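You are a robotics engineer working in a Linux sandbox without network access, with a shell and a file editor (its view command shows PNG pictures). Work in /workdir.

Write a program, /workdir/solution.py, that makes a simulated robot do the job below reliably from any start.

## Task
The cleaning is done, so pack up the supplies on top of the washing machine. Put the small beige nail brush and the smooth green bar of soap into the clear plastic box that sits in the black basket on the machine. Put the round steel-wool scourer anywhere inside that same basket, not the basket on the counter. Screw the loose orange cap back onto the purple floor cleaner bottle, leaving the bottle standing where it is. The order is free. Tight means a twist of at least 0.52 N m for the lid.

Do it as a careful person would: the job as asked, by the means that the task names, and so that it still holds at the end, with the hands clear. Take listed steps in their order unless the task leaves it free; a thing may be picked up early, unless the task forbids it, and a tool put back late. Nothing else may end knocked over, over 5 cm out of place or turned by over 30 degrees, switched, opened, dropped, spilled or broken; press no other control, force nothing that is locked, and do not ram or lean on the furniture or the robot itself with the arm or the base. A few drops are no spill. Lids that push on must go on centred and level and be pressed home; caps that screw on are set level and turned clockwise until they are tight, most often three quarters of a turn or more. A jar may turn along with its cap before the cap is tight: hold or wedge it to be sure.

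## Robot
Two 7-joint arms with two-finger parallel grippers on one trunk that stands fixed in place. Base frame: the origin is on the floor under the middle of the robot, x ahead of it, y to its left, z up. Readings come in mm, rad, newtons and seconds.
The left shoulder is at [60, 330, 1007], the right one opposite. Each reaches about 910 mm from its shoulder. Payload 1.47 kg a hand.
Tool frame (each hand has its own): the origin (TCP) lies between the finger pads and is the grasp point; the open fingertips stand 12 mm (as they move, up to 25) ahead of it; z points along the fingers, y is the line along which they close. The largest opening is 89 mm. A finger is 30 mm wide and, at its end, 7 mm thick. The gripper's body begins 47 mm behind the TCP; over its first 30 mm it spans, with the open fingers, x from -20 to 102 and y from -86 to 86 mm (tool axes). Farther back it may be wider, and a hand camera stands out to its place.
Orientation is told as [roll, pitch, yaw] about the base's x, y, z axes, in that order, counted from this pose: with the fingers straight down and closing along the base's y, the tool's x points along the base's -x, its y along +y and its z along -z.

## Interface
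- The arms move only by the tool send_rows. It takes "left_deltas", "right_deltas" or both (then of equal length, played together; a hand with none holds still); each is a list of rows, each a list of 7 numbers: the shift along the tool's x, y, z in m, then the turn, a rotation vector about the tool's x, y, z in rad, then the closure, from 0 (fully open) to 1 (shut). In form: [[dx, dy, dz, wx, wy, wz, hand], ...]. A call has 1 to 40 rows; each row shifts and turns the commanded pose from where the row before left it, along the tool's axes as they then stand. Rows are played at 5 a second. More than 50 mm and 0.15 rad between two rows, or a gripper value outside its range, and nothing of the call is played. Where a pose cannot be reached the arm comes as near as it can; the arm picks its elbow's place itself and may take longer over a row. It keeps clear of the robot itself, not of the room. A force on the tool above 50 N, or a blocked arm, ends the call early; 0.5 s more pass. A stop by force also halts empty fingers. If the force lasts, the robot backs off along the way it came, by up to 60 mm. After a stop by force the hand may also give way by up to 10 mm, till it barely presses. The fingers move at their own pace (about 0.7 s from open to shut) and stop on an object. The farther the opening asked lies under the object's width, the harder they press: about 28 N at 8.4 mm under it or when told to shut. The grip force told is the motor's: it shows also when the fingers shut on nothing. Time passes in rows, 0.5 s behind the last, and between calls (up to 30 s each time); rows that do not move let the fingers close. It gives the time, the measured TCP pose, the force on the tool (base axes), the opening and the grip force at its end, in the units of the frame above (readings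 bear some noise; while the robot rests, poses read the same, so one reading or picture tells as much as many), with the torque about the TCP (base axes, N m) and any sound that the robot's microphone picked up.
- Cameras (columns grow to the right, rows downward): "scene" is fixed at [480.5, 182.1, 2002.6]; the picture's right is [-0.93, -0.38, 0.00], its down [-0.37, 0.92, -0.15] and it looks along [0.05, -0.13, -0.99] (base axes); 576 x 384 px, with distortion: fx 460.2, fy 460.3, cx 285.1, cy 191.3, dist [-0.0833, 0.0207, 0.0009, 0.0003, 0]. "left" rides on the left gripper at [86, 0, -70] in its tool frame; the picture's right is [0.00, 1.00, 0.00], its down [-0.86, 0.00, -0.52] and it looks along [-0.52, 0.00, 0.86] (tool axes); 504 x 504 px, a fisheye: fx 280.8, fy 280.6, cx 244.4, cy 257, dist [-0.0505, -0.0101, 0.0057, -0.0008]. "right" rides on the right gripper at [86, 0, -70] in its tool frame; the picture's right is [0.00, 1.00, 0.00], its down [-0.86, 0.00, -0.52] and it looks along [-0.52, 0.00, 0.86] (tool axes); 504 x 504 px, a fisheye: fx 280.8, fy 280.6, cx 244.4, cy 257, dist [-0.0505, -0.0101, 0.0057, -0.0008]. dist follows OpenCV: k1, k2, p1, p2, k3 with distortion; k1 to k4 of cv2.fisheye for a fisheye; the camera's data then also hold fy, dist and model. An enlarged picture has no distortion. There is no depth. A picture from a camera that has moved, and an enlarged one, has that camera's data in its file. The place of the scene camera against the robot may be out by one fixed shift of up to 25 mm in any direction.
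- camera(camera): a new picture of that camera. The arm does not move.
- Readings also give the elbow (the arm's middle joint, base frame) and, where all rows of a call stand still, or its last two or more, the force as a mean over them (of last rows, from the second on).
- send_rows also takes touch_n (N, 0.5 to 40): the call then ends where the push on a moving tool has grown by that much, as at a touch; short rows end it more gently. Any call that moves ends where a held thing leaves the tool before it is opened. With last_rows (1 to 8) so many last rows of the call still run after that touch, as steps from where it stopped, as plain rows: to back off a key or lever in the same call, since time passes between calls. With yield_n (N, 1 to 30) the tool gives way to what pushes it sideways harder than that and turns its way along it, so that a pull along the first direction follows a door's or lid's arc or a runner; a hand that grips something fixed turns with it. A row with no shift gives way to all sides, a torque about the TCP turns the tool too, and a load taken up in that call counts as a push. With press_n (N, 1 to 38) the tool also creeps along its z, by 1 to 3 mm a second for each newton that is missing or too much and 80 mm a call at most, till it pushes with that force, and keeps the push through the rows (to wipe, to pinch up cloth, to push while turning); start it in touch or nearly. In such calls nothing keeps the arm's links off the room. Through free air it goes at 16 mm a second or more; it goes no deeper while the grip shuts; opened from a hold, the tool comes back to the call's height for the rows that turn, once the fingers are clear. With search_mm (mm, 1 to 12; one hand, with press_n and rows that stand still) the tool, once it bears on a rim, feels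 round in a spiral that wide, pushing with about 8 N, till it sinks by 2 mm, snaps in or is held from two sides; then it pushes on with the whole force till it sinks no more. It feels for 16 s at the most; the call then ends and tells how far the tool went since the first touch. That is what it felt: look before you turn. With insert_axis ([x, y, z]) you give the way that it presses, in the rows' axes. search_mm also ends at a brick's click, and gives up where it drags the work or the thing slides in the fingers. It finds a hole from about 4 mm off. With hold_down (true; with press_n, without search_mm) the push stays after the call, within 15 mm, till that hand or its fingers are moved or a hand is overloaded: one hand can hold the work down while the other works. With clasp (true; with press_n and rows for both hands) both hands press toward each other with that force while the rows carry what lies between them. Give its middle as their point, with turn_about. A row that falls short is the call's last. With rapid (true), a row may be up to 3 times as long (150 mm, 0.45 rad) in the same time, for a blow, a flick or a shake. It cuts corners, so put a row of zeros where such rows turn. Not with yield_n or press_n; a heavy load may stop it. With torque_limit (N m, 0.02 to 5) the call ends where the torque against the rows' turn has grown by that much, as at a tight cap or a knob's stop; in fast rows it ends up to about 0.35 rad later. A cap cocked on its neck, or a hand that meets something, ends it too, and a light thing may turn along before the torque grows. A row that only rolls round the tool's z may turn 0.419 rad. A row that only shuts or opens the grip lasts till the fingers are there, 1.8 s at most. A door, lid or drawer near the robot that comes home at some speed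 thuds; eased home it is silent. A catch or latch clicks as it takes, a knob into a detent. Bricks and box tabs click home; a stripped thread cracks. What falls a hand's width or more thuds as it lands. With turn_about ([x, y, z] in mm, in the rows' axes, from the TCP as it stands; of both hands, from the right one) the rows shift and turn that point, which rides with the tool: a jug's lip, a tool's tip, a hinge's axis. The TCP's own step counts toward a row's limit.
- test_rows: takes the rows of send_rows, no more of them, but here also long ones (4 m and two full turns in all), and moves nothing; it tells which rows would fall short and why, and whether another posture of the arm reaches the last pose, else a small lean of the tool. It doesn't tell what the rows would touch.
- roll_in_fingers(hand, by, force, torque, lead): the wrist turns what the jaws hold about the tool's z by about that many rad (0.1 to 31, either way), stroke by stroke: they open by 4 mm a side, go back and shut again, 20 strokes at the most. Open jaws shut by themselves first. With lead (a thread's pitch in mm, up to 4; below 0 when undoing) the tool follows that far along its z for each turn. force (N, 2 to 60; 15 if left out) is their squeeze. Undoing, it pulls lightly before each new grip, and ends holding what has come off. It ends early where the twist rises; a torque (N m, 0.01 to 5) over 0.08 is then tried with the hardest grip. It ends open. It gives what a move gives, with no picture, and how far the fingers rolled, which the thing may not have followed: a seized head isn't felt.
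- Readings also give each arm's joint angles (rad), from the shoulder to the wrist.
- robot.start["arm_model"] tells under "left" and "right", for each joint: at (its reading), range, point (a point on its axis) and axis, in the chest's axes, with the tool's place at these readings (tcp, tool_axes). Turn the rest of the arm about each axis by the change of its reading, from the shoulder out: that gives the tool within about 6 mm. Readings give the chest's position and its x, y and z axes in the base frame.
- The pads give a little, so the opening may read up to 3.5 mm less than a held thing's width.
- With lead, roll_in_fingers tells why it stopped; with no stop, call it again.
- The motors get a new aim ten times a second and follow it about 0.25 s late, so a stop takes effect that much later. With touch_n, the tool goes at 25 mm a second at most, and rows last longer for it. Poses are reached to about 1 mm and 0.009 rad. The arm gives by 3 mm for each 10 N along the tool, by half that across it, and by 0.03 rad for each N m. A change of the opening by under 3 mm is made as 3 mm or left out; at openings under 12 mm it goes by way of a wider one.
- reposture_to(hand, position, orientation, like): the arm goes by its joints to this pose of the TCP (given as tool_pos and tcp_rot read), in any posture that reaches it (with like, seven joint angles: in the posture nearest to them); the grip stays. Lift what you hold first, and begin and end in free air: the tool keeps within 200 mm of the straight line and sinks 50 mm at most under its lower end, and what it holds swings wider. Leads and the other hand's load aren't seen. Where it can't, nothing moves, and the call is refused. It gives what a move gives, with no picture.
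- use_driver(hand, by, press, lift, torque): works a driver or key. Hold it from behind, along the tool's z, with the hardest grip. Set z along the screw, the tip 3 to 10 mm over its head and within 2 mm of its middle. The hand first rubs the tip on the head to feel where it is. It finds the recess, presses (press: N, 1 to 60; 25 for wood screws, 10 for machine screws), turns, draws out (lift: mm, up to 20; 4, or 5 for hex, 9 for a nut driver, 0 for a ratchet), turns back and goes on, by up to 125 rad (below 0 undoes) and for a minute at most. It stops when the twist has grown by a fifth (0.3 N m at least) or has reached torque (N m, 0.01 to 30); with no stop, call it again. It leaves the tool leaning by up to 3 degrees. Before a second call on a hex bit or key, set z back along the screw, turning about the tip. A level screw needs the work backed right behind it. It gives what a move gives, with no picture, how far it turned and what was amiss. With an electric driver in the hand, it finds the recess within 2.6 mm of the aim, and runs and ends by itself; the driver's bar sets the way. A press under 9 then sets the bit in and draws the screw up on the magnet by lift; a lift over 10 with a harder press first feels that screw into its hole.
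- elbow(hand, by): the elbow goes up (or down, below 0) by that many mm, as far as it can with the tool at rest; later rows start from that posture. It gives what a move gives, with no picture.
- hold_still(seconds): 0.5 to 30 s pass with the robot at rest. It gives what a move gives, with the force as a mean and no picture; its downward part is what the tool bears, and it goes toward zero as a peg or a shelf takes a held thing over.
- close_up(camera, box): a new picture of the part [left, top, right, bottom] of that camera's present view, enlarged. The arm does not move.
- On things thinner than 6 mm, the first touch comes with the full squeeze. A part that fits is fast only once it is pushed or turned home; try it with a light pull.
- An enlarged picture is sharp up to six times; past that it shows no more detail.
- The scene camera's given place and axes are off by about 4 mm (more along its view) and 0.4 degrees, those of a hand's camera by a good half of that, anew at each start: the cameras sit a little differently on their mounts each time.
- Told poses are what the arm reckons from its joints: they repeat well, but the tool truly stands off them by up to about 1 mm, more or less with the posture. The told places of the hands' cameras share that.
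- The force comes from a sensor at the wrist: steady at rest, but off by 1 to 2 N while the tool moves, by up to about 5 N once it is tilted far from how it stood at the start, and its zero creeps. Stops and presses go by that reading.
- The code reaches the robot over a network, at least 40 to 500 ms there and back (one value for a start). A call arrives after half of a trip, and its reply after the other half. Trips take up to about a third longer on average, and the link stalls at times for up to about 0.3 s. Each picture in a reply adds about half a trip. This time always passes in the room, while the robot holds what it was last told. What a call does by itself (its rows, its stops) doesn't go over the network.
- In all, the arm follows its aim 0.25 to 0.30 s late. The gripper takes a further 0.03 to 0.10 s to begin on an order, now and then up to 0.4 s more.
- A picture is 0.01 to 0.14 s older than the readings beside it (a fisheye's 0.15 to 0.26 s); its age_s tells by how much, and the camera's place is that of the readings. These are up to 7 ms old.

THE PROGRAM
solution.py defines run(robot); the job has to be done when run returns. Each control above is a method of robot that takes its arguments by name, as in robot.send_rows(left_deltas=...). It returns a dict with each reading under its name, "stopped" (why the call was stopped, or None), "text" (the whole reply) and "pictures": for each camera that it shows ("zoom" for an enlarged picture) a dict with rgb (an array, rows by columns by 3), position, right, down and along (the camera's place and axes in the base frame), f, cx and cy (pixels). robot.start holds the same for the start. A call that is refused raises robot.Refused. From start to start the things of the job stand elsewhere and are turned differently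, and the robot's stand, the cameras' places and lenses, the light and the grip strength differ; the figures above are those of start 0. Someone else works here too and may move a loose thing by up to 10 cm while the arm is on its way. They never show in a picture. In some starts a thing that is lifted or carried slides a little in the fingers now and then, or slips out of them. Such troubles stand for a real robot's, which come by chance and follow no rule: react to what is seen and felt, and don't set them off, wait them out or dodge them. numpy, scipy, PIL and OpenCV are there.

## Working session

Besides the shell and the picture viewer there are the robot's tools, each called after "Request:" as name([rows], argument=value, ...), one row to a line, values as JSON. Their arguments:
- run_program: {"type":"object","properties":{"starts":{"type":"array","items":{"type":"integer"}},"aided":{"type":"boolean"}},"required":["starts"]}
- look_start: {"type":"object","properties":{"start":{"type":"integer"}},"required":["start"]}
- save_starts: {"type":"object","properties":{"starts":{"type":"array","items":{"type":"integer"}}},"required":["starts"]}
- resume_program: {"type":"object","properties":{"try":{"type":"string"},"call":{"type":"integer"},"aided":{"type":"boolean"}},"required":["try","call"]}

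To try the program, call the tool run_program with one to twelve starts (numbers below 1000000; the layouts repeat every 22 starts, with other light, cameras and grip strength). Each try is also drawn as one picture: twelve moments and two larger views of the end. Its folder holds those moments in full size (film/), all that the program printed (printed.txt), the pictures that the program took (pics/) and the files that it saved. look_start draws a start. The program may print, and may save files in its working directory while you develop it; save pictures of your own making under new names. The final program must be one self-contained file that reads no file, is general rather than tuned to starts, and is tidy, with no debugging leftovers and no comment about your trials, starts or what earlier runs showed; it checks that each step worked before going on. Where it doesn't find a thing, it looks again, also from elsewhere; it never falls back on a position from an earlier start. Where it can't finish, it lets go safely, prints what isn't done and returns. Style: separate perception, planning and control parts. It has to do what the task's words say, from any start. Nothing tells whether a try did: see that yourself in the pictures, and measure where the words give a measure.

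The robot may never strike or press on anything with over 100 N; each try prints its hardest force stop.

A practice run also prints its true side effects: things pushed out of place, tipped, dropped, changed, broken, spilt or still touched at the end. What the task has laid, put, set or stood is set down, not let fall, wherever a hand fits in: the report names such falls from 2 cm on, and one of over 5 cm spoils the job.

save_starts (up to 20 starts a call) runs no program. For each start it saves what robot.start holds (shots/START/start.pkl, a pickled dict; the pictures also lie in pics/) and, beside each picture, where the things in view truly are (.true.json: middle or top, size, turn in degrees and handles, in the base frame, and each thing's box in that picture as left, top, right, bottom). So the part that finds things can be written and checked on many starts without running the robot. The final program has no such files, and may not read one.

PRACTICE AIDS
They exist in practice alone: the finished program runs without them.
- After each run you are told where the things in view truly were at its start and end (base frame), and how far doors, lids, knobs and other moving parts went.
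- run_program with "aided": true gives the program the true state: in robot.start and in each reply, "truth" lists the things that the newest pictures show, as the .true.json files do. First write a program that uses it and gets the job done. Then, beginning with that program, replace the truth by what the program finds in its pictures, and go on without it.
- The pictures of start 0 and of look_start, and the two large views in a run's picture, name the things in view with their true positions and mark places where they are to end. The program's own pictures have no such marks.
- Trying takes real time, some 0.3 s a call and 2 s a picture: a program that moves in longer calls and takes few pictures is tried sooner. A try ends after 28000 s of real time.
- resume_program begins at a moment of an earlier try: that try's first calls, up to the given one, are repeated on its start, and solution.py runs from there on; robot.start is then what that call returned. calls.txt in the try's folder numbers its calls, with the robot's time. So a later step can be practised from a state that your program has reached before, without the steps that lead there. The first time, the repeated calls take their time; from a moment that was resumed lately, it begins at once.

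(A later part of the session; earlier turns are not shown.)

```bash
cd /workdir && cat src/e2_world.py src/e3_carry.py
```

```text
# ======================================================================================
# Planning: obstacles and free moves
# ======================================================================================

ARM_MARGIN = 14.0       # always kept round the arm's links
HAND_MARGIN = 30.0      # kept round the hand and its load on moves through free air


@dataclass
class World:
    """What is known of the scene."""
    machine: Place
    box: Place = None
    basket: Place = None     # its v axis points to the side where the cloth hangs
    bottle: Place = None
    things: dict = field(default_factory=dict)

    def in_basket(self, points):
        return outline_distance(*self.basket.local(points), *BASKET_RIM_HALF, BASKET_CORNER) < 0

    def in_box(self, points):
        return outline_distance(*self.box.local(points), *BOX_FLOOR_HALF, BOX_CORNER) < 0

    def support_z(self, points):
        """The height of what a thing would lie on here."""
        return BOX_FLOOR_Z if self.basket and self.in_basket(points) else TOP_Z

    def taken(self, name, place):
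        """Whether another thing is known to lie at a place on the machine."""
        others = [other for key, other in self.things.items() if key != name]
        return not (self.basket and self.in_basket(place.xy)) and any(apart(other, place) < 33 for other in others)

    def things_under(self, z):
        """The things that something set down at this height would lie on top of."""
        return [name for name, place in self.things.items() if place.z + SHAPES[name].height < z + 6]

    def move_box(self, box):
        """Take a new place for the box; the basket goes with it, and so does what lies in it if it has clearly moved."""
        def along(place):
            return place_of(*moved_with((place.point(0, 0, 0), turn(Z, place.yaw)), self.box, box), place.z)

        if apart(self.box, box) > 12:
            self.things.update({name: along(place) for name, place in self.things.items() if self.in_basket(place.xy)})
        self.basket, self.box = along(self.basket), box

    def room_gap(self, points):
        """Distance from the walls, the counter beside the machine and the robot's camera mast."""
        u, v = self.machine.local(points)
        walls = np.minimum(MACHINE_HALF[0] + BACK_GAP - u, MACHINE_HALF[1] + SIDE_GAP - v)
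        counter = np.maximum(np.maximum(v + MACHINE_HALF[1] + COUNTER_GAP, -MACHINE_HALF[0] - u), points[..., 2] - COUNTER_Z)
        return np.minimum(np.minimum(walls, counter), np.hypot(points[..., 0] + 150, points[..., 1]) - 60)

    def top_gap(self, points):
        """Distance from the machine; while the tall things on it are not found, it counts as that much higher."""
        height = TOP_Z if self.bottle and self.basket else NECK_Z
        return np.maximum(outline_distance(*self.machine.local(points), *MACHINE_HALF, 30.0), points[..., 2] - height)

    def basket_gap(self, points):
        u, v = self.basket.local(points)
        z = points[..., 2]
        wall = tub_wall_gap(u, v, z, BASKET_FLOOR_Z, BASKET_RIM_Z, BASKET_FLOOR_HALF, BASKET_RIM_HALF, BASKET_CORNER) - 4
        wall -= CLOTH_BULGE * ((v > 0) & (np.abs(u) < CLOTH_HALF_LENGTH))
        handle_middle = (BASKET_HANDLE_REACH + BASKET_RIM_HALF[0]) / 2
        handles = np.maximum(outline_distance(np.abs(u) - handle_middle, v, BASKET_HANDLE_REACH - handle_middle, 62, 10),
                             np.abs(z - BASKET_RIM_Z + 8) - 10)
        return np.minimum(wall, handles)

    def box_gap(self, points):
        u, v = self.box.local(points)
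        floor_half = np.add(BOX_FLOOR_HALF, 2)
        return tub_wall_gap(u, v, points[..., 2], BOX_FLOOR_Z, BOX_RIM_Z, floor_half, BOX_RIM_HALF, BOX_CORNER) - 2

    def bottle_gap(self, points):
        u, v = self.bottle.local(points)
        height = points[..., 2] - TOP_Z
        half_u, half_v = (np.interp(height, BOTTLE_PROFILE[:, 0], BOTTLE_PROFILE[:, k]) for k in (1, 2))
        return above_or_beside(outline_distance(u, v, half_u, half_v, 0.9 * half_v), points[..., 2] - NECK_Z - 6)

    def thing_gap(self, name, points):
        place, shape = self.things[name], SHAPES[name]
        beside = outline_distance(*place.local(points), shape.length / 2, shape.width / 2, shape.corner)
        return above_or_beside(beside, points[..., 2] - place.z - shape.height)

    def gap(self, points, ignore=()):
        """Distance of points from the nearest obstacle that is not named in ignore."""
        gap = self.room_gap(points)
        if "top" not in ignore:
            gap = np.minimum(gap, self.top_gap(points))
        low = points[..., 2] < NECK_Z + 120
        near, gaps = points[low], [gap[low]]
        for name, measure in (("basket", self.basket_gap), ("box", self.box_gap), ("bottle", self.bottle_gap)):
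            if getattr(self, name) is not None and name not in ignore:
                gaps.append(measure(near))
        gaps += [self.thing_gap(name, near) for name in self.things if name not in ignore]
        gap[low] = np.min(gaps, 0)
        return gap


def above_or_beside(beside, above):
    return np.hypot(np.maximum(beside, 0), np.maximum(above, 0)) + np.minimum(np.maximum(beside, above), 0)


def tub_wall_gap(u, v, z, floor_z, rim_z, floor_half, rim_half, corner):
    """Distance from the middle of the flaring wall of an open tub."""
    half_u, half_v = (np.interp(z, (floor_z, rim_z), (floor_half[k], rim_half[k])) for k in (0, 1))
    return np.hypot(outline_distance(u, v, half_u, half_v, corner), np.maximum(z - rim_z, 0))


def carried(balls, position, axes):
    """Base-frame centres of tool-frame balls at the given tool poses."""
    return position[..., None, :] + balls[:, :3] @ np.swapaxes(axes, -1, -2)


def ball_gap(centres, radii, other_centres, other_radii):
    """Least distance between two sets of balls."""
    squared = ((centres ** 2).sum(-1)[..., :, None] + (other_centres ** 2).sum(-1)[..., None, :]
               - 2 * centres @ np.swapaxes(other_centres, -1, -2))
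    return (np.sqrt(np.maximum(squared, 0)) - radii[:, None] - other_radii).min((-1, -2))


def coarse(balls):
    """Fewer and larger balls for checks of the robot against itself."""
    small = balls[balls[:, 3] < 8][::7] + (0, 0, 0, 9)
    return np.vstack([small, balls[balls[:, 3] >= 8]])


class Space:
    """The free space of one arm, with the other arm standing still where its balls are given."""

    def __init__(self, world, arm, other_balls=None):
        self.world, self.arm, self.other = world, arm, other_balls

    def hand_gap(self, position, axes, balls, ignore=()):
        """Clearance of what rides on the tool (balls in the tool frame) from the scene."""
        return (self.world.gap(carried(balls, position, axes), ignore) - balls[:, 3]).min(-1)

    def arm_gap(self, q, balls):
        """Clearance of the links from the scene, and of links and hand from the robot itself, less ARM_MARGIN."""
        link, radii = self.arm.ball_link, ARM_BALLS[:, 4]
        links, balls = self.arm.balls(q), coarse(balls)
        hand = carried(balls, *self.arm.tool(q))
        moving, inner, outer = link > 1, link < 3, link > 5
        gap = (self.world.gap(links[..., moving, :]) - radii[moving]).min(-1)
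        gap = np.minimum(gap, ball_gap(hand, balls[:, 3], links[..., link < 6, :], radii[link < 6]) + 8)
        gap = np.minimum(gap, ball_gap(links[..., outer, :], radii[outer], links[..., inner, :], radii[inner]))
        own, own_radii = np.concatenate([links[..., moving, :], hand], -2), np.r_[radii[moving], balls[:, 3]]
        if self.other is not None:
            gap = np.minimum(gap, ball_gap(own, own_radii, self.other[:, :3], self.other[:, 3]))
        return gap - ARM_MARGIN


class Router:
    """Finds straight joint moves through free air from one posture to another."""

    def __init__(self, space, start, goal, balls, over_machine):
        self.space, self.balls, self.over_machine = space, balls, over_machine
        self.ends = np.array([start, goal])
        self.end_slack = self.slack(self.ends)

    def slack(self, q):
        """Room to spare for the hand, for the links, and before a load would hang beyond the machine's edge."""
        position, axes = self.space.arm.tool(q)
        inside = -outline_distance(*self.space.world.machine.local(position), *MACHINE_HALF, 30.0)
        return np.stack([self.space.hand_gap(position, axes, self.balls) - HAND_MARGIN, self.space.arm_gap(q, self.balls) - 6,
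                         inside - 30 if self.over_machine else np.zeros(len(q))], -1)

    def clear(self, q):
        """Which postures are free; next to an end that is itself tight, less room will do."""
        least = self.end_slack[:, None] + 25 * joint_distance(self.ends[:, None], q)[..., None]
        return np.all(self.slack(q) >= np.minimum(least.min(0), 0) - 3, -1)

    def line(self, a, b):
        return np.linspace(a, b, int(np.ceil(np.abs(b - a) @ (700, 700, 450, 500, 280, 280, 110) / 22)) + 2)

    def free(self, a, b):
        q = self.line(a, b)
        return bool(self.clear(q[::6]).all() and self.clear(q).all())

    def route(self):
        """The postures to go through after the start, or None."""
        start, goal = self.ends
        if self.free(start, goal):
            return self.legs([start, goal])
        ways = [self.shortened(way) for way in itertools.islice(self.ways(), 12)]
        return self.legs(min(ways, key=lambda way: joint_distance(way[:-1], way[1:]).sum())) if ways else None

    def ways(self, attempts=300):
        """Grow a tree of free moves from each end, and yield a way whenever the trees meet."""
        start, goal = self.ends
        random = np.random.default_rng(0)
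        trees = [[[start]], [[goal]]]       # each node is the way to it from its tree's root
        for attempt in range(attempts):
            tree, other = trees[attempt % 2], trees[1 - attempt % 2]
            target = start + random.uniform(-0.1, 1.1, 7) * (goal - start) + random.normal(size=7) * (0.3, 0.3, 0.2, 0.4, 0.3, 0.3, 0.4)
            target = np.clip(target, *self.space.arm.limits.T)
            way = min(tree, key=lambda way: joint_distance(way[-1], target))
            q = self.line(way[-1], target)[:50]
            steps = np.argmin(np.r_[self.clear(q), False]) * 3 // 4
            if steps >= 2:
                way = way + [q[steps]]
                tree.append(way)
                link = min(other, key=lambda link: joint_distance(link[-1], way[-1]))
                if self.free(way[-1], link[-1]):
                    yield link + way[::-1] if attempt % 2 else way + link[::-1]

    def shortened(self, way):
        """The same way without the postures that can be left out."""
        kept = [0]
        while kept[-1] < len(way) - 1:
            at = kept[-1]
            kept.append(next(k for k in range(len(way) - 1, at, -1) if k == at + 1 or self.free(way[at], way[k])))
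        return np.array(way)[kept]

    def legs(self, way):
        """The way's postures after the first, with more put in where the tool would bow or dip more than the arm allows."""
        postures = []
        for a, b in zip(way[:-1], way[1:]):
            tool = self.space.arm.tool(np.linspace(a, b, 12))[0]
            bow = np.linalg.norm(tool - np.linspace(tool[0], tool[-1], 12), axis=1).max()
            dip = tool[[0, -1], 2].min() - tool[:, 2].min()
            postures += self.legs([a, (a + b) / 2, b]) if bow > 130 or dip > 30 else [b]
        return postures


def joint_distance(a, b):
    return np.linalg.norm((b - a) * (1.5, 1.5, 1.0, 1.2, 0.8, 0.8, 0.3), axis=-1)


# ======================================================================================
# Planning: taking things and setting them down
# ======================================================================================

PITCHES = np.radians((0, 10, -10, 20, -20, 30, 40))
ROLLS = np.radians((0, 7, -7, 14, -14, 21, -21))
TILTS = np.radians((8, -8, 16, -16))     # where a thing cannot be set down level, one of its ends may touch first
WRIST_BEHIND_TCP, WRIST_REACH = 247.0, 728.0
ENTRY_GAP = 16.0        # room round the hand where a free move ends
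WAYS_OUT = ((0, 0), (25, 0.1), (50, 0.2), (20, 0.3), (80, 0.1))     # how far a rising hand draws back and leans


@dataclass(eq=False)
class Reach:
    """A way in to a tool pose: the posture to start from in free air, and the straight legs from there."""
    entry: np.ndarray
    stops: list
    final: np.ndarray
    cost: float = 0.0
    opening: float = OPEN_WIDTH     # of the empty hand on those legs


@dataclass
class Grip:
    """How a thing sits in the fingers: the middle of its underside and its axes, in the tool frame."""
    name: str
    foot: np.ndarray
    axes: np.ndarray

    @classmethod
    def planned(cls, name, pitch):
        """Across the thing's width, with the fingertips a little over what it lies on."""
        shape, tool = SHAPES[name], tool_axes(0.0, pitch)
        height = shape.tip_height + tip_reach(shape.width) * np.cos(pitch) + 12 * abs(np.sin(pitch))
        tcp = shape.grip_height * Z - tool[:, 2] * (height - shape.grip_height) / np.cos(pitch)
        return cls(name, -tool.T @ tcp, tool.T)

    @property
    def middle(self):
        return self.foot + self.axes[:, 2] * SHAPES[self.name].height / 2

    def thing_pose(self, position, axes):
        """Where the thing's underside and its axes are when the tool is at this pose."""
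        return position + axes @ self.foot, axes @ self.axes

    def tool_poses(self, foot, axes):
        """Where the tool is when the thing's underside is at foot and its axes are as given."""
        tool = axes @ self.axes.T
        return foot - tool @ self.foot, tool

    def load(self):
        """Balls that cover the thing's sides, in the tool frame."""
        shape, radius = SHAPES[self.name], 3.0
        rim, _ = outline(shape.length / 2 - radius, shape.width / 2 - radius, shape.corner - radius, 11.0)
        centres = np.vstack([np.column_stack([rim, np.full(len(rim), z)]) for z in (radius, shape.height - radius)])
        return np.column_stack([self.foot + centres @ self.axes.T, np.full(len(centres), radius)])

    def balls(self, extra_opening=0.0):
        """Balls that cover the gripper with its load."""
        return np.vstack([hand_balls(min(SHAPES[self.name].width + extra_opening, OPEN_WIDTH)), self.load()])


def crowding(gap):
    """The cost of passing an obstacle this closely."""
    return 6 / (np.maximum(gap, -2) + 3)


def reaches_from_above(space, position, axes, cost, balls, in_basket, least_gap, ignore, now, tries=24):
    """Ways down to the cheapest of the given tool poses, the last leg of them straight down."""
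    arm, ignore = space.arm, ("top", *ignore)
    rise, heights = (66.0, (172.0,)) if in_basket else (50.0, (105.0, 180.0))
    keep = np.linalg.norm(position + rise * Z - WRIST_BEHIND_TCP * axes[..., 2] - arm.shoulder, axis=1) < WRIST_REACH
    position, axes, cost = position[keep], axes[keep], cost[keep]
    # bulky parts are kept farther from obstacles than the fingers and their load
    padded = balls + np.outer(balls[:, 3] > 7, (0, 0, 0, 4))
    gap = space.hand_gap(position, axes, padded, ignore)
    order = np.argsort(cost + crowding(gap))
    order = order[gap[order] > least_gap]
    reaches = []
    for first in range(0, min(len(order), 12 * tries), tries):
        chosen = order[first:first + tries]
        index, q = arm.postures(position[chosen], axes[chosen])
        index = chosen[index]
        for (retreat, lean), height in itertools.product(WAYS_OUT, heights):
            if not len(index):
                break
            homeward = unit((arm.shoulder - position[index]) * (1, 1, 0))
            stops = [(position[index] + rise * Z, axes[index]),
                     (position[index] + height * Z + retreat * homeward,
                      Rotation.from_rotvec(lean * np.cross(Z, homeward)).as_matrix() @ axes[index])]
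            path, good = arm.trace(q, stops)
            hand, links = np.full((2, len(q)), -np.inf)
            gaps = space.hand_gap(*arm.tool(path[good]), padded, ignore)
            hand[good] = np.minimum(gaps.min(1), gaps[:, -1] - ENTRY_GAP)
            good &= hand > least_gap
            links[good] = space.arm_gap(path[good][:, [0, *range(path.shape[1] - 1, 0, -2)]], balls).min(1)
            good &= links > 0
            total = cost[index] + crowding(hand) + crowding(links + 8) + lean + 0.3 * np.abs(q[:, 2])
            total += 0.06 / (path[..., 3].min(1) - LEAST_ELBOW_BEND + 0.1)
            if now is not None:
                total += 0.5 * joint_distance(now, path[:, -1])
            reaches += [Reach(path[k, -1], [(stops[0][0][k], axes[index[k]]), (position[index[k]], axes[index[k]])], q[k], total[k])
                        for k in np.flatnonzero(good)]
            index, q = index[~good], q[~good]
        if len(reaches) >= 3:
            break
    return sorted(reaches, key=lambda reach: reach.cost)


def poses_over(grip, spots, tilts=(0.0,)):
    """Tool poses, and their costs, with the gripped thing on the spots (x, y, z, yaw, cost): either way round and rolled a little."""
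    shape, turns = SHAPES[grip.name], np.array(list(itertools.product((0, np.pi), ROLLS, tilts)))
    (flip, roll, tilt), spots = np.tile(turns, (len(spots), 1)).T, np.repeat(spots, len(turns), 0)
    foot = spots[:, :3] + np.outer(0.4 * (shape.width * np.abs(np.sin(roll)) + shape.length * np.abs(np.sin(tilt))), Z)
    position, axes = grip.tool_poses(foot, turn(Z, spots[:, 3] + flip) @ turn(X, roll) @ turn(Y, tilt))
    return position, axes, spots[:, 4] + 9 * (roll ** 2 + tilt ** 2) + 1.2 * np.abs(roll)


def plan_picks(space, grip, now=None):
    """Ways to take a thing with this grip, best first."""
    place, shape = space.world.things[grip.name], SHAPES[grip.name]
    yaws = np.arange(12) * np.pi / 12 if shape.round else [place.yaw]
    position, axes, cost = poses_over(grip, np.array([(place.x, place.y, place.z, yaw, 0) for yaw in yaws]))
    for opening in np.minimum(shape.width + np.array([28, 16, 8]), OPEN_WIDTH):
        balls = hand_balls(opening)
        clear = (carried(balls, position, axes)[..., 2] - balls[:, 3]).min(1) > place.z + 2
        reaches = reaches_from_above(space, position[clear], axes[clear], 2 * cost[clear], balls,
                                     space.world.in_basket(place.xy), 1.0, [grip.name], now)
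        if reaches:
            return [replace(reach, opening=opening) for reach in reaches]
    return []


def plan_placings(space, grip, spots, now=None, tilts=(0.0,)):
    """Ways to set the held thing down on one of the spots, best first."""
    if not len(spots):
        return []
    reaches = reaches_from_above(space, *poses_over(grip, spots, tilts), grip.balls(RELEASE_PLAY),
                                 space.world.in_basket(spots[0, :2]), -1.0, [grip.name, *space.world.things_under(spots[0, 2])], now)
    return [replace(reach, opening=SHAPES[grip.name].width + RELEASE_PLAY) for reach in reaches]


def can_follow(space, reach, now, stops, balls, ignore):
    """Whether corrected stops are near enough to those of a reach, and the arm gets through them freely from where it is."""
    (planned, planned_axes), (position, axes) = reach.stops[-1], stops[-1]
    if np.linalg.norm(position - planned) > 20 or np.linalg.norm(rotation_between(planned_axes, axes)) > 0.25:
        return False
    (path,), (good,) = space.arm.trace(now[None], stops)
    return good and space.hand_gap(*space.arm.tool(path), balls, ("top", *ignore)).min() > -2 and space.arm_gap(path, balls).min() > -6


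def plan_grip(space, name, spots):
    """The grip with which one arm best takes a thing and sets it down on one of the spots, or None."""
    options = []
    for pitch in PITCHES:
        grip = Grip.planned(name, pitch)
        picks = plan_picks(space, grip)
        placings = picks and plan_placings(space, grip, spots)
        if placings:
            options.append((picks[0].cost + placings[0].cost + 0.6 * abs(pitch), grip))
    return min(options, key=lambda option: option[0])[1] if options else None


def footprint_gaps(world, name, spots, ignore=()):
    """Clearance of a thing, were it lying on each of the spots."""
    load = Grip(name, np.zeros(3), np.eye(3)).load()
    return (world.gap(carried(load, spots[:, :3], turn(Z, spots[:, 3])), ("top", name, *ignore)) - load[:, 3]).min(-1)


def spot_grid(frame, us, vs, yaws, z):
    """Spots (x, y, z, yaw, cost) on a grid in a place's frame, and their coordinates in that frame."""
    u, v, yaw = np.array(list(itertools.product(us, vs, yaws))).T
    return np.column_stack([frame.point(u, v, z), frame.yaw + yaw, np.zeros(len(u))]), u, v, yaw


def best_spots(spots, gap, least_gap, count):
    order = np.argsort(spots[:, 4] + crowding(gap))
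    return spots[order[gap[order] > least_gap][:count]]


def box_spots(world, name, leave_room):
    """Spots on the box's floor; the first thing to go in keeps to one end."""
    spots, u, _, yaw = spot_grid(world.box, np.arange(-52, 53, 4), (-4, 0, 4), np.radians(np.arange(0, 180, 15)), BOX_FLOOR_Z)
    gap = footprint_gaps(world, name, spots)
    if leave_room:
        shape = SHAPES[name]
        extent = shape.corner + np.abs([np.cos(yaw), np.sin(yaw)]).T @ (shape.length / 2 - shape.corner, shape.width / 2 - shape.corner)
        spots[:, 4] = 0.06 * np.maximum(14 + extent - np.abs(u), 0)
        gap[np.abs(u) < extent] = -np.inf
    return best_spots(spots, gap, 0.5, 90)


def packing_spots(world, name):
    """Where a thing is to go. The room beside the box is too narrow for the scourer, so it is laid on what the box holds."""
    packed = [other for other in ("soap", "brush") if other != name and other in world.things and world.in_box(world.things[other].xy)]
    if name != "scourer" or not packed:
        return box_spots(world, name, name != "scourer" and not packed)
    spots, *_ = spot_grid(world.box, np.arange(-30, 31, 5), (0,), np.radians(np.arange(0, 180, 15)), BOX_FLOOR_Z + 32)
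    spots[:, 4] = 0.03 * np.abs(np.linalg.norm(spots[:, :2] - world.things[packed[0]].xy, axis=1) - 15)
    return spots


def relay_spots(world, name, shoulders):
    """Free spots on the machine's lid, those that are nearest to both shoulders first."""
    spots, *_ = spot_grid(world.machine, np.arange(-85, 120, 25), np.arange(-190, 200, 25), np.radians(np.arange(0, 180, 30)), TOP_Z)
    spots[:, 4] = np.max([np.linalg.norm(spots[:, :2] - shoulder[:2], axis=1) for shoulder in shoulders], 0) / 120
    gap = footprint_gaps(world, name, spots)
    u, v = world.machine.local(spots[:, :2])
    on_handle = outline_distance(u - LID_HANDLE[0], v - LID_HANDLE[1], *LID_HANDLE[2:4], 5.0) < SHAPES[name].length / 2 + 8
    gap[on_handle | world.in_basket(spots[:, :2])] = -np.inf
    return best_spots(spots, gap / 12, 2.5, 60)


def airy_reaches(space, position, axes):
    """Postures for those of the given tool poses that leave an open hand plenty of room, in their order."""
    _, q = space.arm.postures(position, axes, (0.0,))
    balls = hand_balls(OPEN_WIDTH)
    if len(q):
        q = q[(space.hand_gap(*space.arm.tool(q), balls) > 55) & (space.arm_gap(q, balls) > 4)]
    return [Reach(posture, [], posture) for posture in q]


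def plan_rests(space):
    """Ways to hold the hand high up beside its shoulder, out of the other arm's way and the scene camera's."""
    bearings = -space.arm.side * np.radians((60, 45, 30, 15, 0, -10, -20, -30))
    position = Place(*space.arm.shoulder[:2]).point(270 * np.cos(bearings), 270 * np.sin(bearings), 1290.0)
    return airy_reaches(space, position, tool_axes(bearings + np.pi))


def plan_lookouts(space, point, now):
    """Ways to aim the hand's camera at a point from high above, the nearest first."""
    axes = tool_axes(np.arange(8) * np.pi / 4)
    reaches = airy_reaches(space, point - axes @ (CAMERA_IN_TOOL + 480 * CAMERA_SIGHT), axes)
    return sorted(reaches, key=lambda reach: joint_distance(now, reach.entry))
```

```bash
cd /workdir && cat src/e1_kinematics.py src/e4_bottle.py; cat build.sh dev/drop.py dev/log.py dev/an.py
```

```text
# ======================================================================================
# Planning: the robot's body
# ======================================================================================

OPEN_WIDTH = 88.8
RELEASE_PLAY = 6.0      # how much wider than a thing the fingers open to let it go
JOINT_MARGIN = 0.12     # the arm swings its elbow about once a joint nears its stop
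LEAST_ELBOW_BEND = 0.68

# Balls that cover the right arm (the left is its mirror image): the number of joints that move
# the ball, its place from the shoulder with all joints at zero, and its radius.
ARM_BALLS = np.array([
    (0, 0, 0, -210, 63), (0, 0, 0, -130, 55), (1, 0, 0, -60, 50), (1, 0, 0, 0, 50), (1, 0, 45, 0, 50),
    (2, 0, 95, 0, 50), (2, 0, 95, 60, 44), (2, 0, 90, 120, 44), (2, 0, 45, 140, 46), (2, 0, 0, 165, 46),
    (3, 10, 0, 230, 46), (3, 52, 0, 293, 48), (3, 52, -40, 293, 48),
    (4, 52, -85, 293, 45), (4, 15, -88, 335, 40), (4, -20, -80, 385, 40), (4, -25, -40, 405, 40), (4, -25, 0, 425, 42),
    (5, -25, 0, 475, 42), (5, -25, -35, 500, 40), (5, -25, -75, 530, 34), (5, -25, -82, 580, 34), (5, -25, -68, 635, 44),
    (6, -25, -20, 635, 42), (6, -25, 20, 635, 44), (6, -62, 5, 635, 44), (6, -101, 0, 630, 42), (6, -101, 0, 680, 40)], float)

# Balls that cover the gripper's body, the box on its back and its camera, in the tool frame.
HAND_BALLS = np.array(
    [(0, y, -66, 21) for y in (-32, -11, 11, 32)] + [(0, y, -88, 30) for y in (-23, 0, 23)]
    + [(0, y, -116, 37) for y in (-14, 14)] + [(0, 0, z, 39) for z in (-145, -168, -190)]
    + [(-47, y, z, 10) for y in (-9, 9) for z in (-85, -104)]
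    + [(50, 0, -112, 8), (68, 0, -99, 9), (93, 0, -80, 20)], float)
CAMERA_IN_TOOL, CAMERA_SIGHT = np.array([86.0, 0.0, -70.0]), np.array([-0.52, 0.0, 0.86])


def tip_reach(width):
    """How far the fingertips stand ahead of the TCP at this opening; they swing on links."""
    return np.sqrt(57.7 ** 2 - (width / 2 - 8) ** 2) - 32.2


def hand_balls(width):
    """Balls that cover a gripper at this opening, in the tool frame; the fingers' come first."""
    behind = np.r_[2.5:40:6.0, 44:80:5.0]
    outward = np.interp(behind, (0, 7, 9, 40, 46, 60, 76), (7, 7, 13, 13, 17, 31, 45)) - 2.5
    fingers = [(x, side * (width / 2 + out), tip_reach(width) - back, 2.5)
               for back, out in zip(behind, outward) for x in (-12.5, 0, 12.5) for side in (-1, 1)]
    return np.vstack([fingers, HAND_BALLS])


class Arm:
    """One arm's kinematics. Postures are arrays of seven joint angles, with any leading axes."""

    def __init__(self, start, hand):
        model = start["arm_model"][hand]
        chest_axes, chest = np.array(start["chest axes"]), np.array(start["chest position"])
        self.hand, self.side = hand, 1.0 if hand == "right" else -1.0
        self.limits = np.array(model["range"]) + (JOINT_MARGIN, -JOINT_MARGIN)
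        self.limits[3, 0] = LEAST_ELBOW_BEND
        self.points = np.array(model["point"]) @ chest_axes + chest
        self.axes = unit(np.array(model["axis"]) @ chest_axes)
        self.tcp = np.array(model["tcp"]) @ chest_axes + chest
        self.tool_frame = Rotation.from_matrix((np.array(model["tool_axes"]) @ chest_axes).T).as_matrix()
        self.tcp, self.tool_frame, self.points, self.axes = self.chain(-np.array(model["at"]))
        self.shoulder = self.points[0]
        self.ball_link = ARM_BALLS[:, 0].astype(int)
        self.ball_home = self.shoulder + ARM_BALLS[:, 1:4] * (1, self.side, 1)

    def links(self, q):
        """Rotation and shift of each link, from the fixed base out to the hand."""
        spin = [np.broadcast_to(np.eye(3), q.shape[:-1] + (3, 3))]
        shift = [np.zeros(q.shape[:-1] + (3,))]
        for joint in range(7):
            spin.append(spin[-1] @ turn(self.axes[joint], q[..., joint]))
            shift.append(shift[-1] + (spin[-2] - spin[-1]) @ self.points[joint])
        return np.stack(spin, -3), np.stack(shift, -2)

    def chain(self, q):
        """TCP, tool orientation, and a point on and the direction of each joint's axis."""
        spin, shift = self.links(q)
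        points = np.einsum("...kij,kj->...ki", spin[..., :7, :, :], self.points) + shift[..., :7, :]
        axes = np.einsum("...kij,kj->...ki", spin[..., :7, :, :], self.axes)
        return spin[..., 7, :, :] @ self.tcp + shift[..., 7, :], spin[..., 7, :, :] @ self.tool_frame, points, axes

    def tool(self, q):
        return self.chain(q)[:2]

    def balls(self, q):
        """Centres of the balls that cover the arm up to its wrist."""
        spin, shift = self.links(q)
        return np.einsum("...kij,kj->...ki", spin[..., self.ball_link, :, :], self.ball_home) + shift[..., self.ball_link, :]

    def cover(self, q, gripper):
        """Balls (centre, radius) that cover the arm in one posture, and the gripper's balls on it."""
        gripper = coarse(gripper)
        centres = np.vstack([self.balls(q), carried(gripper, *self.tool(q))])
        return np.column_stack([centres, np.r_[ARM_BALLS[:, 4], gripper[:, 3]]])

    def follow(self, q, position, axes, steps=4, hold_swivel=False):
        """Least joint motion from postures q (n, 7) to tool poses, as the arm itself follows rows."""
        q = q.copy()
        for step in range(steps + 1):
            tcp, frame, points, directions = self.chain(q)
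            error = np.hstack([(position - tcp) / 300, rotation_between(frame, axes)])
            if step == steps:
                break
            jacobian = np.concatenate([np.cross(directions, tcp[:, None] - points) / 300, directions], 2)
            if hold_swivel:
                jacobian[:, 2] = 0
            gram = np.swapaxes(jacobian, 1, 2) @ jacobian + 1e-4 * np.eye(6)
            change = (jacobian @ np.linalg.solve(gram, error[..., None]))[..., 0]
            q += change / np.maximum(1, np.abs(change).max(1, keepdims=True) / 0.5)
        return q, np.abs(error).max(1) < 2e-3

    def allowed(self, q):
        return np.all((q > self.limits[:, 0]) & (q < self.limits[:, 1]), -1)

    def postures(self, position, axes, swivels=(0.0, -0.4, 0.4), wrists=((0.0, 1.4),)):
        """Elbow-up postures that reach the given tool poses: (index of the pose, posture) as two arrays."""
        options = np.array([(swivel, *wrist) for swivel in swivels for wrist in wrists])
        index = np.repeat(np.arange(len(position)), len(options))
        options = np.tile(options, (len(position), 1))
        wrist = (position - 247 * axes[..., 2] - self.shoulder)[index]
        near = np.linalg.norm(wrist, axis=1) < 730
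        index, options, wrist = index[near], options[near], wrist[near]
        if not len(index):
            return index, np.zeros((0, 7))
        q = np.zeros((len(index), 7))
        q[:, 0] = self.side * np.arctan2(wrist[:, 1], wrist[:, 0]) - 0.7 * options[:, 0]
        q[:, 1], q[:, 3] = 0.3, 1.4
        q[:, [2, 4, 5]] = options
        _, frame, _, directions = self.chain(q)
        wanted = axes[index][..., 0]
        q[:, 6] = np.arctan2((np.cross(frame[..., 0], wanted) * directions[:, 6]).sum(1), (frame[..., 0] * wanted).sum(1))
        q, reached = self.follow(q, position[index], axes[index], steps=14, hold_swivel=True)
        q = wrap(q)
        good = reached & self.allowed(q)
        return index[good], q[good]

    def trace(self, q, stops, step=22.0):
        """Postures (n, samples, 7) along straight tool paths through stops, and which paths the arm can follow."""
        position, axes = self.tool(q)
        path, good = [q], np.ones(len(q), bool)
        for end, end_axes in stops:
            spin = rotation_between(axes, end_axes)
            count = int(np.ceil(max(np.linalg.norm(end - position, axis=-1).max() / step,
                                    np.linalg.norm(spin, axis=-1).max() / 0.15, 1)))
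            for share in np.arange(1, count + 1) / count:
                q, reached = self.follow(q, position + share * (end - position),
                                         Rotation.from_rotvec(share * spin).as_matrix() @ axes, steps=3)
                good &= reached & self.allowed(q)
                path.append(q)
            position, axes = end, end_axes
        return np.stack(path, 1), good


# ======================================================================================
# Planning: one hand holds the bottle while the other screws the cap on
# ======================================================================================

SIDE_WRISTS = ((0.0, 1.4), (0.0, -0.6), (1.5, 1.0), (-1.5, 1.0), (2.6, 0.8), (-2.6, 0.8))
HOLD_OPENING, SCREWING_OPENING = 84.0, 58.0
HOLD_SHORTFALLS = np.arange(12.0, 33, 4)    # how far short of the bottle's middle the pads may press
CAP_HOVER, CAP_SINK = 38.0, 17.0    # the cap's edge over the neck while the hand looks, and under it once it is seated
SCREWING_Z = NECK_Z + 12            # height of the TCP
STROKE = 1.8                        # how far the wrist rolls for each new grip on the cap


def plan_bottle_holds(space):
    """Ways to take the bottle by its flat sides, best first."""
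    bottle, arm = space.world.bottle, space.arm
    side, skew, dip, camera_up, height = np.array(list(itertools.product(
        (0, np.pi), np.radians((0, 11, -11)), np.radians((0, 15, 30, 45)), (0, 1), (110, 135, 155)))).T
    axes = np.where(camera_up[:, None, None] > 0, tool_axes(bottle.yaw + side + skew + np.pi, np.pi / 2 - dip),
                    tool_axes(bottle.yaw + side + skew, dip - np.pi / 2))
    balls = hand_balls(HOLD_OPENING)
    positions = bottle.point(0, 0, TOP_Z + height) - HOLD_SHORTFALLS[:, None, None] * unit(axes[..., 2] * (1, 1, 0))
    free = (space.hand_gap(positions, axes, balls, ["bottle"]) > 8) & (space.hand_gap(positions, axes, balls) > 5)
    deepest, fits = free.argmax(0), np.flatnonzero(free.any(0))
    position = positions[deepest, np.arange(len(deepest))]
    index, q = arm.postures(position[fits], axes[fits], (0.0, -0.6, 0.6), SIDE_WRISTS)
    first = np.unique(np.round(q * 8), axis=0, return_index=True)[1]
    first = first[space.arm_gap(q[first], balls) > 0] if len(q) else first
    index, q = fits[index[first]], q[first]
    cost = 0.6 * dip[index] + 4 * np.abs(skew[index]) + 0.3 * np.abs(q[:, 2]) + 0.01 * np.abs(height[index] - 130)
    cost += (HOLD_SHORTFALLS[deepest[index]] / 22) ** 2
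    reaches = []
    for back, up in ((80, 0), (55, 60), (20, 125)):
        if not len(q):
            break
        position_in, axes_in = position[index], axes[index]
        path, good = arm.trace(q, [(position_in - back * axes_in[..., 2] + up * Z, axes_in)], step=30.0)
        tools = arm.tool(path)
        gap = np.minimum(space.hand_gap(*tools, balls, ["bottle"]).min(1) - 8, space.arm_gap(path[:, ::-2], balls).min(1))
        good &= (gap > 0) & (space.hand_gap(*tools, balls).min(1) > 1)
        total = cost + crowding(gap) + 0.003 * up + 0.15 / (np.abs(path[..., 5]).min(1) + 0.05)
        reaches += [Reach(path[k, -1], [(position_in[k], axes_in[k])], q[k], total[k], HOLD_OPENING) for k in np.flatnonzero(good)]
        index, q, cost = index[~good], q[~good], cost[~good]
    return sorted(reaches, key=lambda reach: reach.cost)


def plan_screwings(space, grip):
    """Ways to hold the cap over the bottle's neck, each with the balls that the arm sweeps to seat it and screw it on."""
    arm, bottle = space.arm, space.world.bottle
    yaws = np.arange(12) * np.pi / 6
    position, axes = grip.tool_poses(bottle.point(0, 0, NECK_Z + CAP_HOVER), turn(Z, yaws))
    index, q = arm.postures(position, axes, (0.0, -0.5, 0.5, -1.0, 1.0))
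    keep = np.abs(q[:, 6]) + STROKE / 2 + 0.2 < arm.limits[6, 1]
    index, q = index[keep], q[keep]
    if not len(q):
        return []
    seated = position[index] - (CAP_HOVER + CAP_SINK) * Z
    path, good = arm.trace(q, [(seated, axes[index]), (bottle.point(0, 0, SCREWING_Z), tool_axes(yaws[index]))], step=40.0)
    halves, free = zip(*(arm.trace(path[:, -1], [(bottle.point(0, 0, SCREWING_Z), tool_axes(yaws[index] + way * STROKE / 2))])
                         for way in (-1, 1)))
    balls, screwings = hand_balls(SCREWING_OPENING), []
    for k in np.flatnonzero(good & np.all(free, 0)):
        strokes = np.vstack([half[k, ::-2] for half in halves])
        swept = np.vstack([path[k, ::2], strokes])
        gap = min(space.arm_gap(swept, balls).min(), space.hand_gap(*arm.tool(swept), balls, ["bottle"]).min() - 8)
        if gap > 0:
            cover = np.vstack([arm.cover(p, balls) for p in (q[k], path[k, 2], halves[0][k, -1], halves[1][k, -1])]
                              + [arm.cover(p, balls)[len(ARM_BALLS):] for p in strokes])
            cost = crowding(gap) + 0.3 * abs(q[k, 2]) + 0.05 * abs(q[k, 6])
            screwings.append((Reach(q[k], [], path[k, -1], cost, SCREWING_OPENING), cover))
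    return screwings


def plan_capping(world, grip, screwing_arm, holding_arm):
    """Pairs of ways for the screwing and the holding arm that keep clear of each other, best first."""
    holds = plan_bottle_holds(Space(world, holding_arm))[:250]
    if not holds:
        return []
    balls = hand_balls(HOLD_OPENING)
    covers = np.array([np.vstack([holding_arm.cover(q, balls) for q in (hold.entry, hold.final)]) for hold in holds])
    hold_costs, pairs = np.array([hold.cost for hold in holds]), []
    for screwing, cover in plan_screwings(Space(world, screwing_arm), grip):
        gap = ball_gap(covers[..., :3], covers[0, :, 3], cover[:, :3], cover[:, 3]) - ARM_MARGIN
        cost = screwing.cost + hold_costs + crowding(gap)
        pairs += [(cost[k], screwing, holds[k]) for k in np.flatnonzero(gap > 0)]
    return sorted(pairs, key=lambda pair: pair[0])


def plan_cap_grip(world, screwing_arm, holding_arm):
    """The most upright grip with which one arm takes the cap easily and can then screw it on, or None."""
    options = []
    for pitch in PITCHES:
        grip = Grip.planned("cap", pitch)
        options += [(pick.cost + 2 * abs(pitch), grip) for pick in plan_picks(Space(world, screwing_arm), grip)[:1]]
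    options.sort(key=lambda option: option[0])
    return next((grip for _, grip in options[:3] if plan_capping(world, grip, screwing_arm, holding_arm)), None)
#!/bin/bash
# build.sh [dev file ...]: solution.py from src (plus dev additions)
cd /workdir; cat src/*.py "$@" > solution.py; python3 -m py_compile solution.py && wc -l solution.py


# ---- dev: let go of things in mid-carry (ordinary opening of the fingers) to practise recovery
_DROPS={'cap':1,'brush':1}
_place2,_hold2=Hands.place,Hands.hold_bottle
def _drop(s,hand):
    g=s.grips.get(hand)
    if not g or not _LEFT.get(g.name): return
    _LEFT[g.name]-=1; rng=np.random.default_rng(int(abs(s.world.box.x)*1000+_L.n)); b=s.body; p,R=b.pose(hand); sp=s.space(hand)
    for k in range(200):
        q=p+np.r_[rng.uniform(-20,90),rng.uniform(-70,70),rng.uniform(0,170)]; A=Rotation.from_rotvec(rng.normal(0,.3,3)*(1,1,.3)).as_matrix()@R
        (path,),(good,)=sp.arm.trace(b.joints(hand)[None],[(q,A)]); foot=q*(1,1,0)
        if good and sp.hand_gap(*sp.arm.tool(path[1:]),g.balls(20)).min()>8 and sp.arm_gap(path,g.balls()).min()>0 and s.world.top_gap(foot[None])[0]<-70 and s.world.gap((foot+880*Z)[None],['top'])[0]>45 and not s.world.in_basket(q[:2]): b.glide(hand,[(q,A)],20); break
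    try: b.set_opening(hand,b.width(hand)+25)
    except Trouble: pass
    b.call('hold_still',seconds=2.0); r=b.call('camera',camera='scene'); t=[t for t in r['truth'] if t['name']==_NAMES[g.name]]
    _print('DROP',g.name,b.pose(hand)[0].round(),[(x['centre'],x.get('tilt')) for x in t])
    raise Trouble('dropped')
def _p(s,hand,f): _drop(s,hand); return _place2(s,hand,f)
def _h(s,hand): _drop(s,hand); return _hold2(s,hand)
Hands.place,Hands.hold_bottle=_p,_h
_run3=run
def run(robot):
    global _LEFT; _LEFT=dict(_DROPS); _run3(robot)


# ---- dev logging (not part of the final program)
import pickle, time as _time, traceback
np.set_printoptions(precision=1, suppress=True, linewidth=200)
_NAMES={'soap':'bar of soap','brush':'nail brush','scourer':'steel scourer','cap':'lid','box':'clear box','basket':'spare basket','bottle':'cleaner bottle'}
class _L:
    f=None; truth={}; n=0; t=0; pics=[]; st=None; moves=[]; job=None; last=None
def _log(*a):
    print(*a,file=_L.f,flush=True)
def _err(name,p):
    t=_L.truth.get(_NAMES[name])
    if p is None: return 'None'
    s='(%.0f %.0f %.0f)'%(p.x,p.y,np.degrees(p.yaw))
    if t is None: return s
    c=t.get('centre',t.get('top'))
    return s+' err (%.0f %.0f %.0f)%s'%(p.x-c[0],p.y-c[1],0 if name in('cap','scourer') else np.degrees(wrap(p.yaw-np.radians(t['yaw']),np.pi)),' tilt %s z %.0f'%(t.get('tilt'),c[2]))
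def _note(r):
    for t in r.get('truth') or []:
        o=_L.truth.get(t['name']); _L.truth[t['name']]=t
        if o and t['name'] in _NAMES.values() and _L.job:
            a,b=(np.array(x.get('centre',x.get('top'))) for x in(o,t)); n=[k for k in _NAMES if _NAMES[k]==t['name']][0]
            if np.linalg.norm(a-b)>6 and (n not in SHAPES or n in _L.job.world.things and a[2]<880 and b[2]<880): _log('  ** MOVED',n,a,b,o.get('yaw'),t.get('yaw'),t.get('tilt'))
class _Rob:
    def __init__(s,r): s.r=r; s.start=r.start; s.Refused=r.Refused; _note(r.start)
    def __getattr__(s,c):
        def f(**k):
            try: r=getattr(s.r,c)(**k)
            except s.Refused as e: _log('  REFUSED',c,e,k.get('hand'),np.round(k.get('like',0),2).tolist()); raise
            _L.n+=1; _note(r); _L.t=r.get('time_s',_L.t)
            if c in('camera','close_up'):
                _L.pics.append(dict(n=_L.n,c=c,k=k,truth=r.get('truth'),st=_L.st))
                if r['stopped']: _log('  pic stopped',r['stopped'])
                return r
            _L.st={a:b for a,b in r.items() if a not in('pictures','truth')}; _L.moves.append(dict(n=_L.n,c=c,k=k,st=_L.st))
            h=k.get('hand') or ('left' if 'left_deltas' in k else 'right')
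            o={a:b for a,b in k.items() if a in('touch_n','press_n','search_mm','torque_limit')}
            _log('  #%d t%.0f %s %s %s'%(_L.n,_L.t,c[:6],h[0],o or ''),np.array(r[h+'_tool_pos']),'w',r[h+'_gripper_width'],r[h+'_finger_force'],'F',r[h+'_wrist_force'],r[h+'_ft_torque'][2],(r['stopped'] or '').replace('the force on the tool changed by as much as was asked','TOUCH').split('; the commanded')[0][:150],*[l for l in r['text'].split('\n') if l.startswith(('fingers','strokes','sound'))or 'first touch' in l])
            return r
        return f
def _trace(cls,name,show=None):
    g=getattr(cls,name) if cls else globals()[name]
    def f(*a,**k):
        t=_time.process_time()
        if not show: _log(name.upper(),*[x if isinstance(x,(str,list)) else '%s %.0f'%(x.name,np.degrees(np.arcsin(x.axes[2,0]))) if isinstance(x,Grip) else '' for x in a[1:]])
        r=g(*a,**k)
        if show: _log('   ',name,show(r,*a),'%.1fs'%(_time.process_time()-t) if _time.process_time()-t>1 else '')
        return r
    setattr(cls,name,f) if cls else globals().__setitem__(name,f)
def _held(r,e,h,g):
    p,R=e.body.pose(h); t=_L.truth.get(_NAMES[g.name]); s='%s change %s %.1f shift %.1f'%(g.name,r.foot-g.foot,np.degrees(rotation_between(g.axes,r.axes)[1]),e.cameras[h].shift[0])
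    return s+(' err %s tilt %s'%(r.middle-R.T@(np.array(t['centre'])-p),t.get('tilt')) if t else '')
for _n in('pick','place','hold_bottle','seat_cap','tighten_cap','recover','rest'): _trace(Hands,_n)
_trace(Job,'seek')
_trace(Eyes,'find',lambda r,e,c,n,b=0:'%s by %s #%d %s'%(n,c.name,_L.n,_err(n,getattr(e.world,n) if n in('box','bottle') else e.world.things[n]) if r>b else 'NOT FOUND'))
_trace(Eyes,'check_grip',_held)
_trace(Eyes,'check_bottle',lambda r,e:_err('bottle',e.world.bottle))
_trace(Eyes,'aim_cap',lambda r,e,h,g:'%s %s'%(r,_L.truth.get('lid',{}).get('tilt')))
_trace(Eyes,'cap_on_neck',lambda r,e,h:'%s %s'%(r,_L.truth.get('lid')))
_trace(Hands,'wind',lambda r,*a:'%.2f %.2f'%r)
for _n in('fit_thing','fit_scourer','fit_held','fit_level'): _trace(None,_n,lambda r,*a:'%.2f %s'%(r[0],'(%.0f %.0f)'%(r[1].x,r[1].y) if isinstance(r[1],Place) else ''))
_trace(None,'plan_grip',lambda r,sp,n,s:'%s %s %s'%(n,sp.arm.hand,r and '%.0f'%np.degrees(np.arcsin(r.axes[2,0]))))
_travel=Hands.travel
def _tr(s,hand,reaches):
    try: return _travel(s,hand,reaches)
    except NoWay:
        _log('  NOWAY',hand,len(reaches)); import dataclasses
        pickle.dump(dict(world=dataclasses.asdict(s.world),st={a:b for a,b in s.body.readings.items() if a not in('pictures','truth')},grips={h:vars(g) for h,g in s.grips.items()},hand=hand,reaches=[vars(r) for r in reaches]),open('noway_%d.pkl'%_L.n,'wb')); raise
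Hands.travel=_tr
_work=Job.work
def _w(s): _L.job=s; return _work(s)
Job.work=_w
_run=run
_print=print
def print(*a,**k):
    if 'file' in k or _L.last!=a: _print(*a,**k)
    if 'file' not in k:
        _L.last=a
        _print('!!',*a,file=_L.f,flush=True)
        import sys
        if sys.exc_info()[0] and not isinstance(sys.exc_info()[1],Trouble): _print(traceback.format_exc(),file=_L.f,flush=True); _print('EXCEPTION',sys.exc_info()[0])
def run(robot):
    _L.f=open('log.txt','w'); _L.truth={}; _L.job=None; _L.n=0; _L.pics=[]; _L.moves=[]; _L.st={a:b for a,b in robot.start.items() if a not in('pictures','truth')}
    try: _run(_Rob(robot))
    finally:
        pickle.dump(_L.pics,open('meta.pkl','wb')); pickle.dump(_L.moves,open('moves.pkl','wb')); _print('calls',_L.n,'time',_L.t)
"""an.py run...: anomalies in logs (big errors, troubles, moves, unexpected stops)"""
import sys,re,glob
for r in sys.argv[1:]:
  for d in sorted(glob.glob('/workdir/runs/*'+r+'*')):
    print('==',d.split('/')[-1]); step=''
    for l in open(d+'/log.txt'):
        l=l.rstrip(); show=False
        if re.match(r'PICK|PLACE|HOLD_B|SEAT|TIGHT',l): step=l[:18].strip(); continue
        m=re.search(r'find (\w+) by (\w+).*err \((\S+) (\S+) (\S+)\)',l)
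        if m:
            e=max(abs(float(m[3])),abs(float(m[4]))); show=e>(14 if m[2]=='scene' or not step else 8) or abs(float(m[5]))>(14 if m[1]=='bottle' else 7)
        m=re.search(r'check_grip.*err \[(.*?)\]',l)
        if m and 'scourer' not in l: show=max(abs(float(x)) for x in m[1].split())>6
        if re.search(r'^!!|REFUSED|NOWAY|MOVED|blocked|left the tool|sound|Traceback|Error|force on',l) and 'screwed on with' not in l and 'All is' not in l: show=True
        if 'touch_n' in l and 'TOUCH' in l and step.startswith(('PICK','HOLD')): show=True
        if 'NOT FOUND' in l and step and not re.search('by scene|bottle',l): show=True
        if show: print('  [%s]'%step,l.strip()[:140])
```

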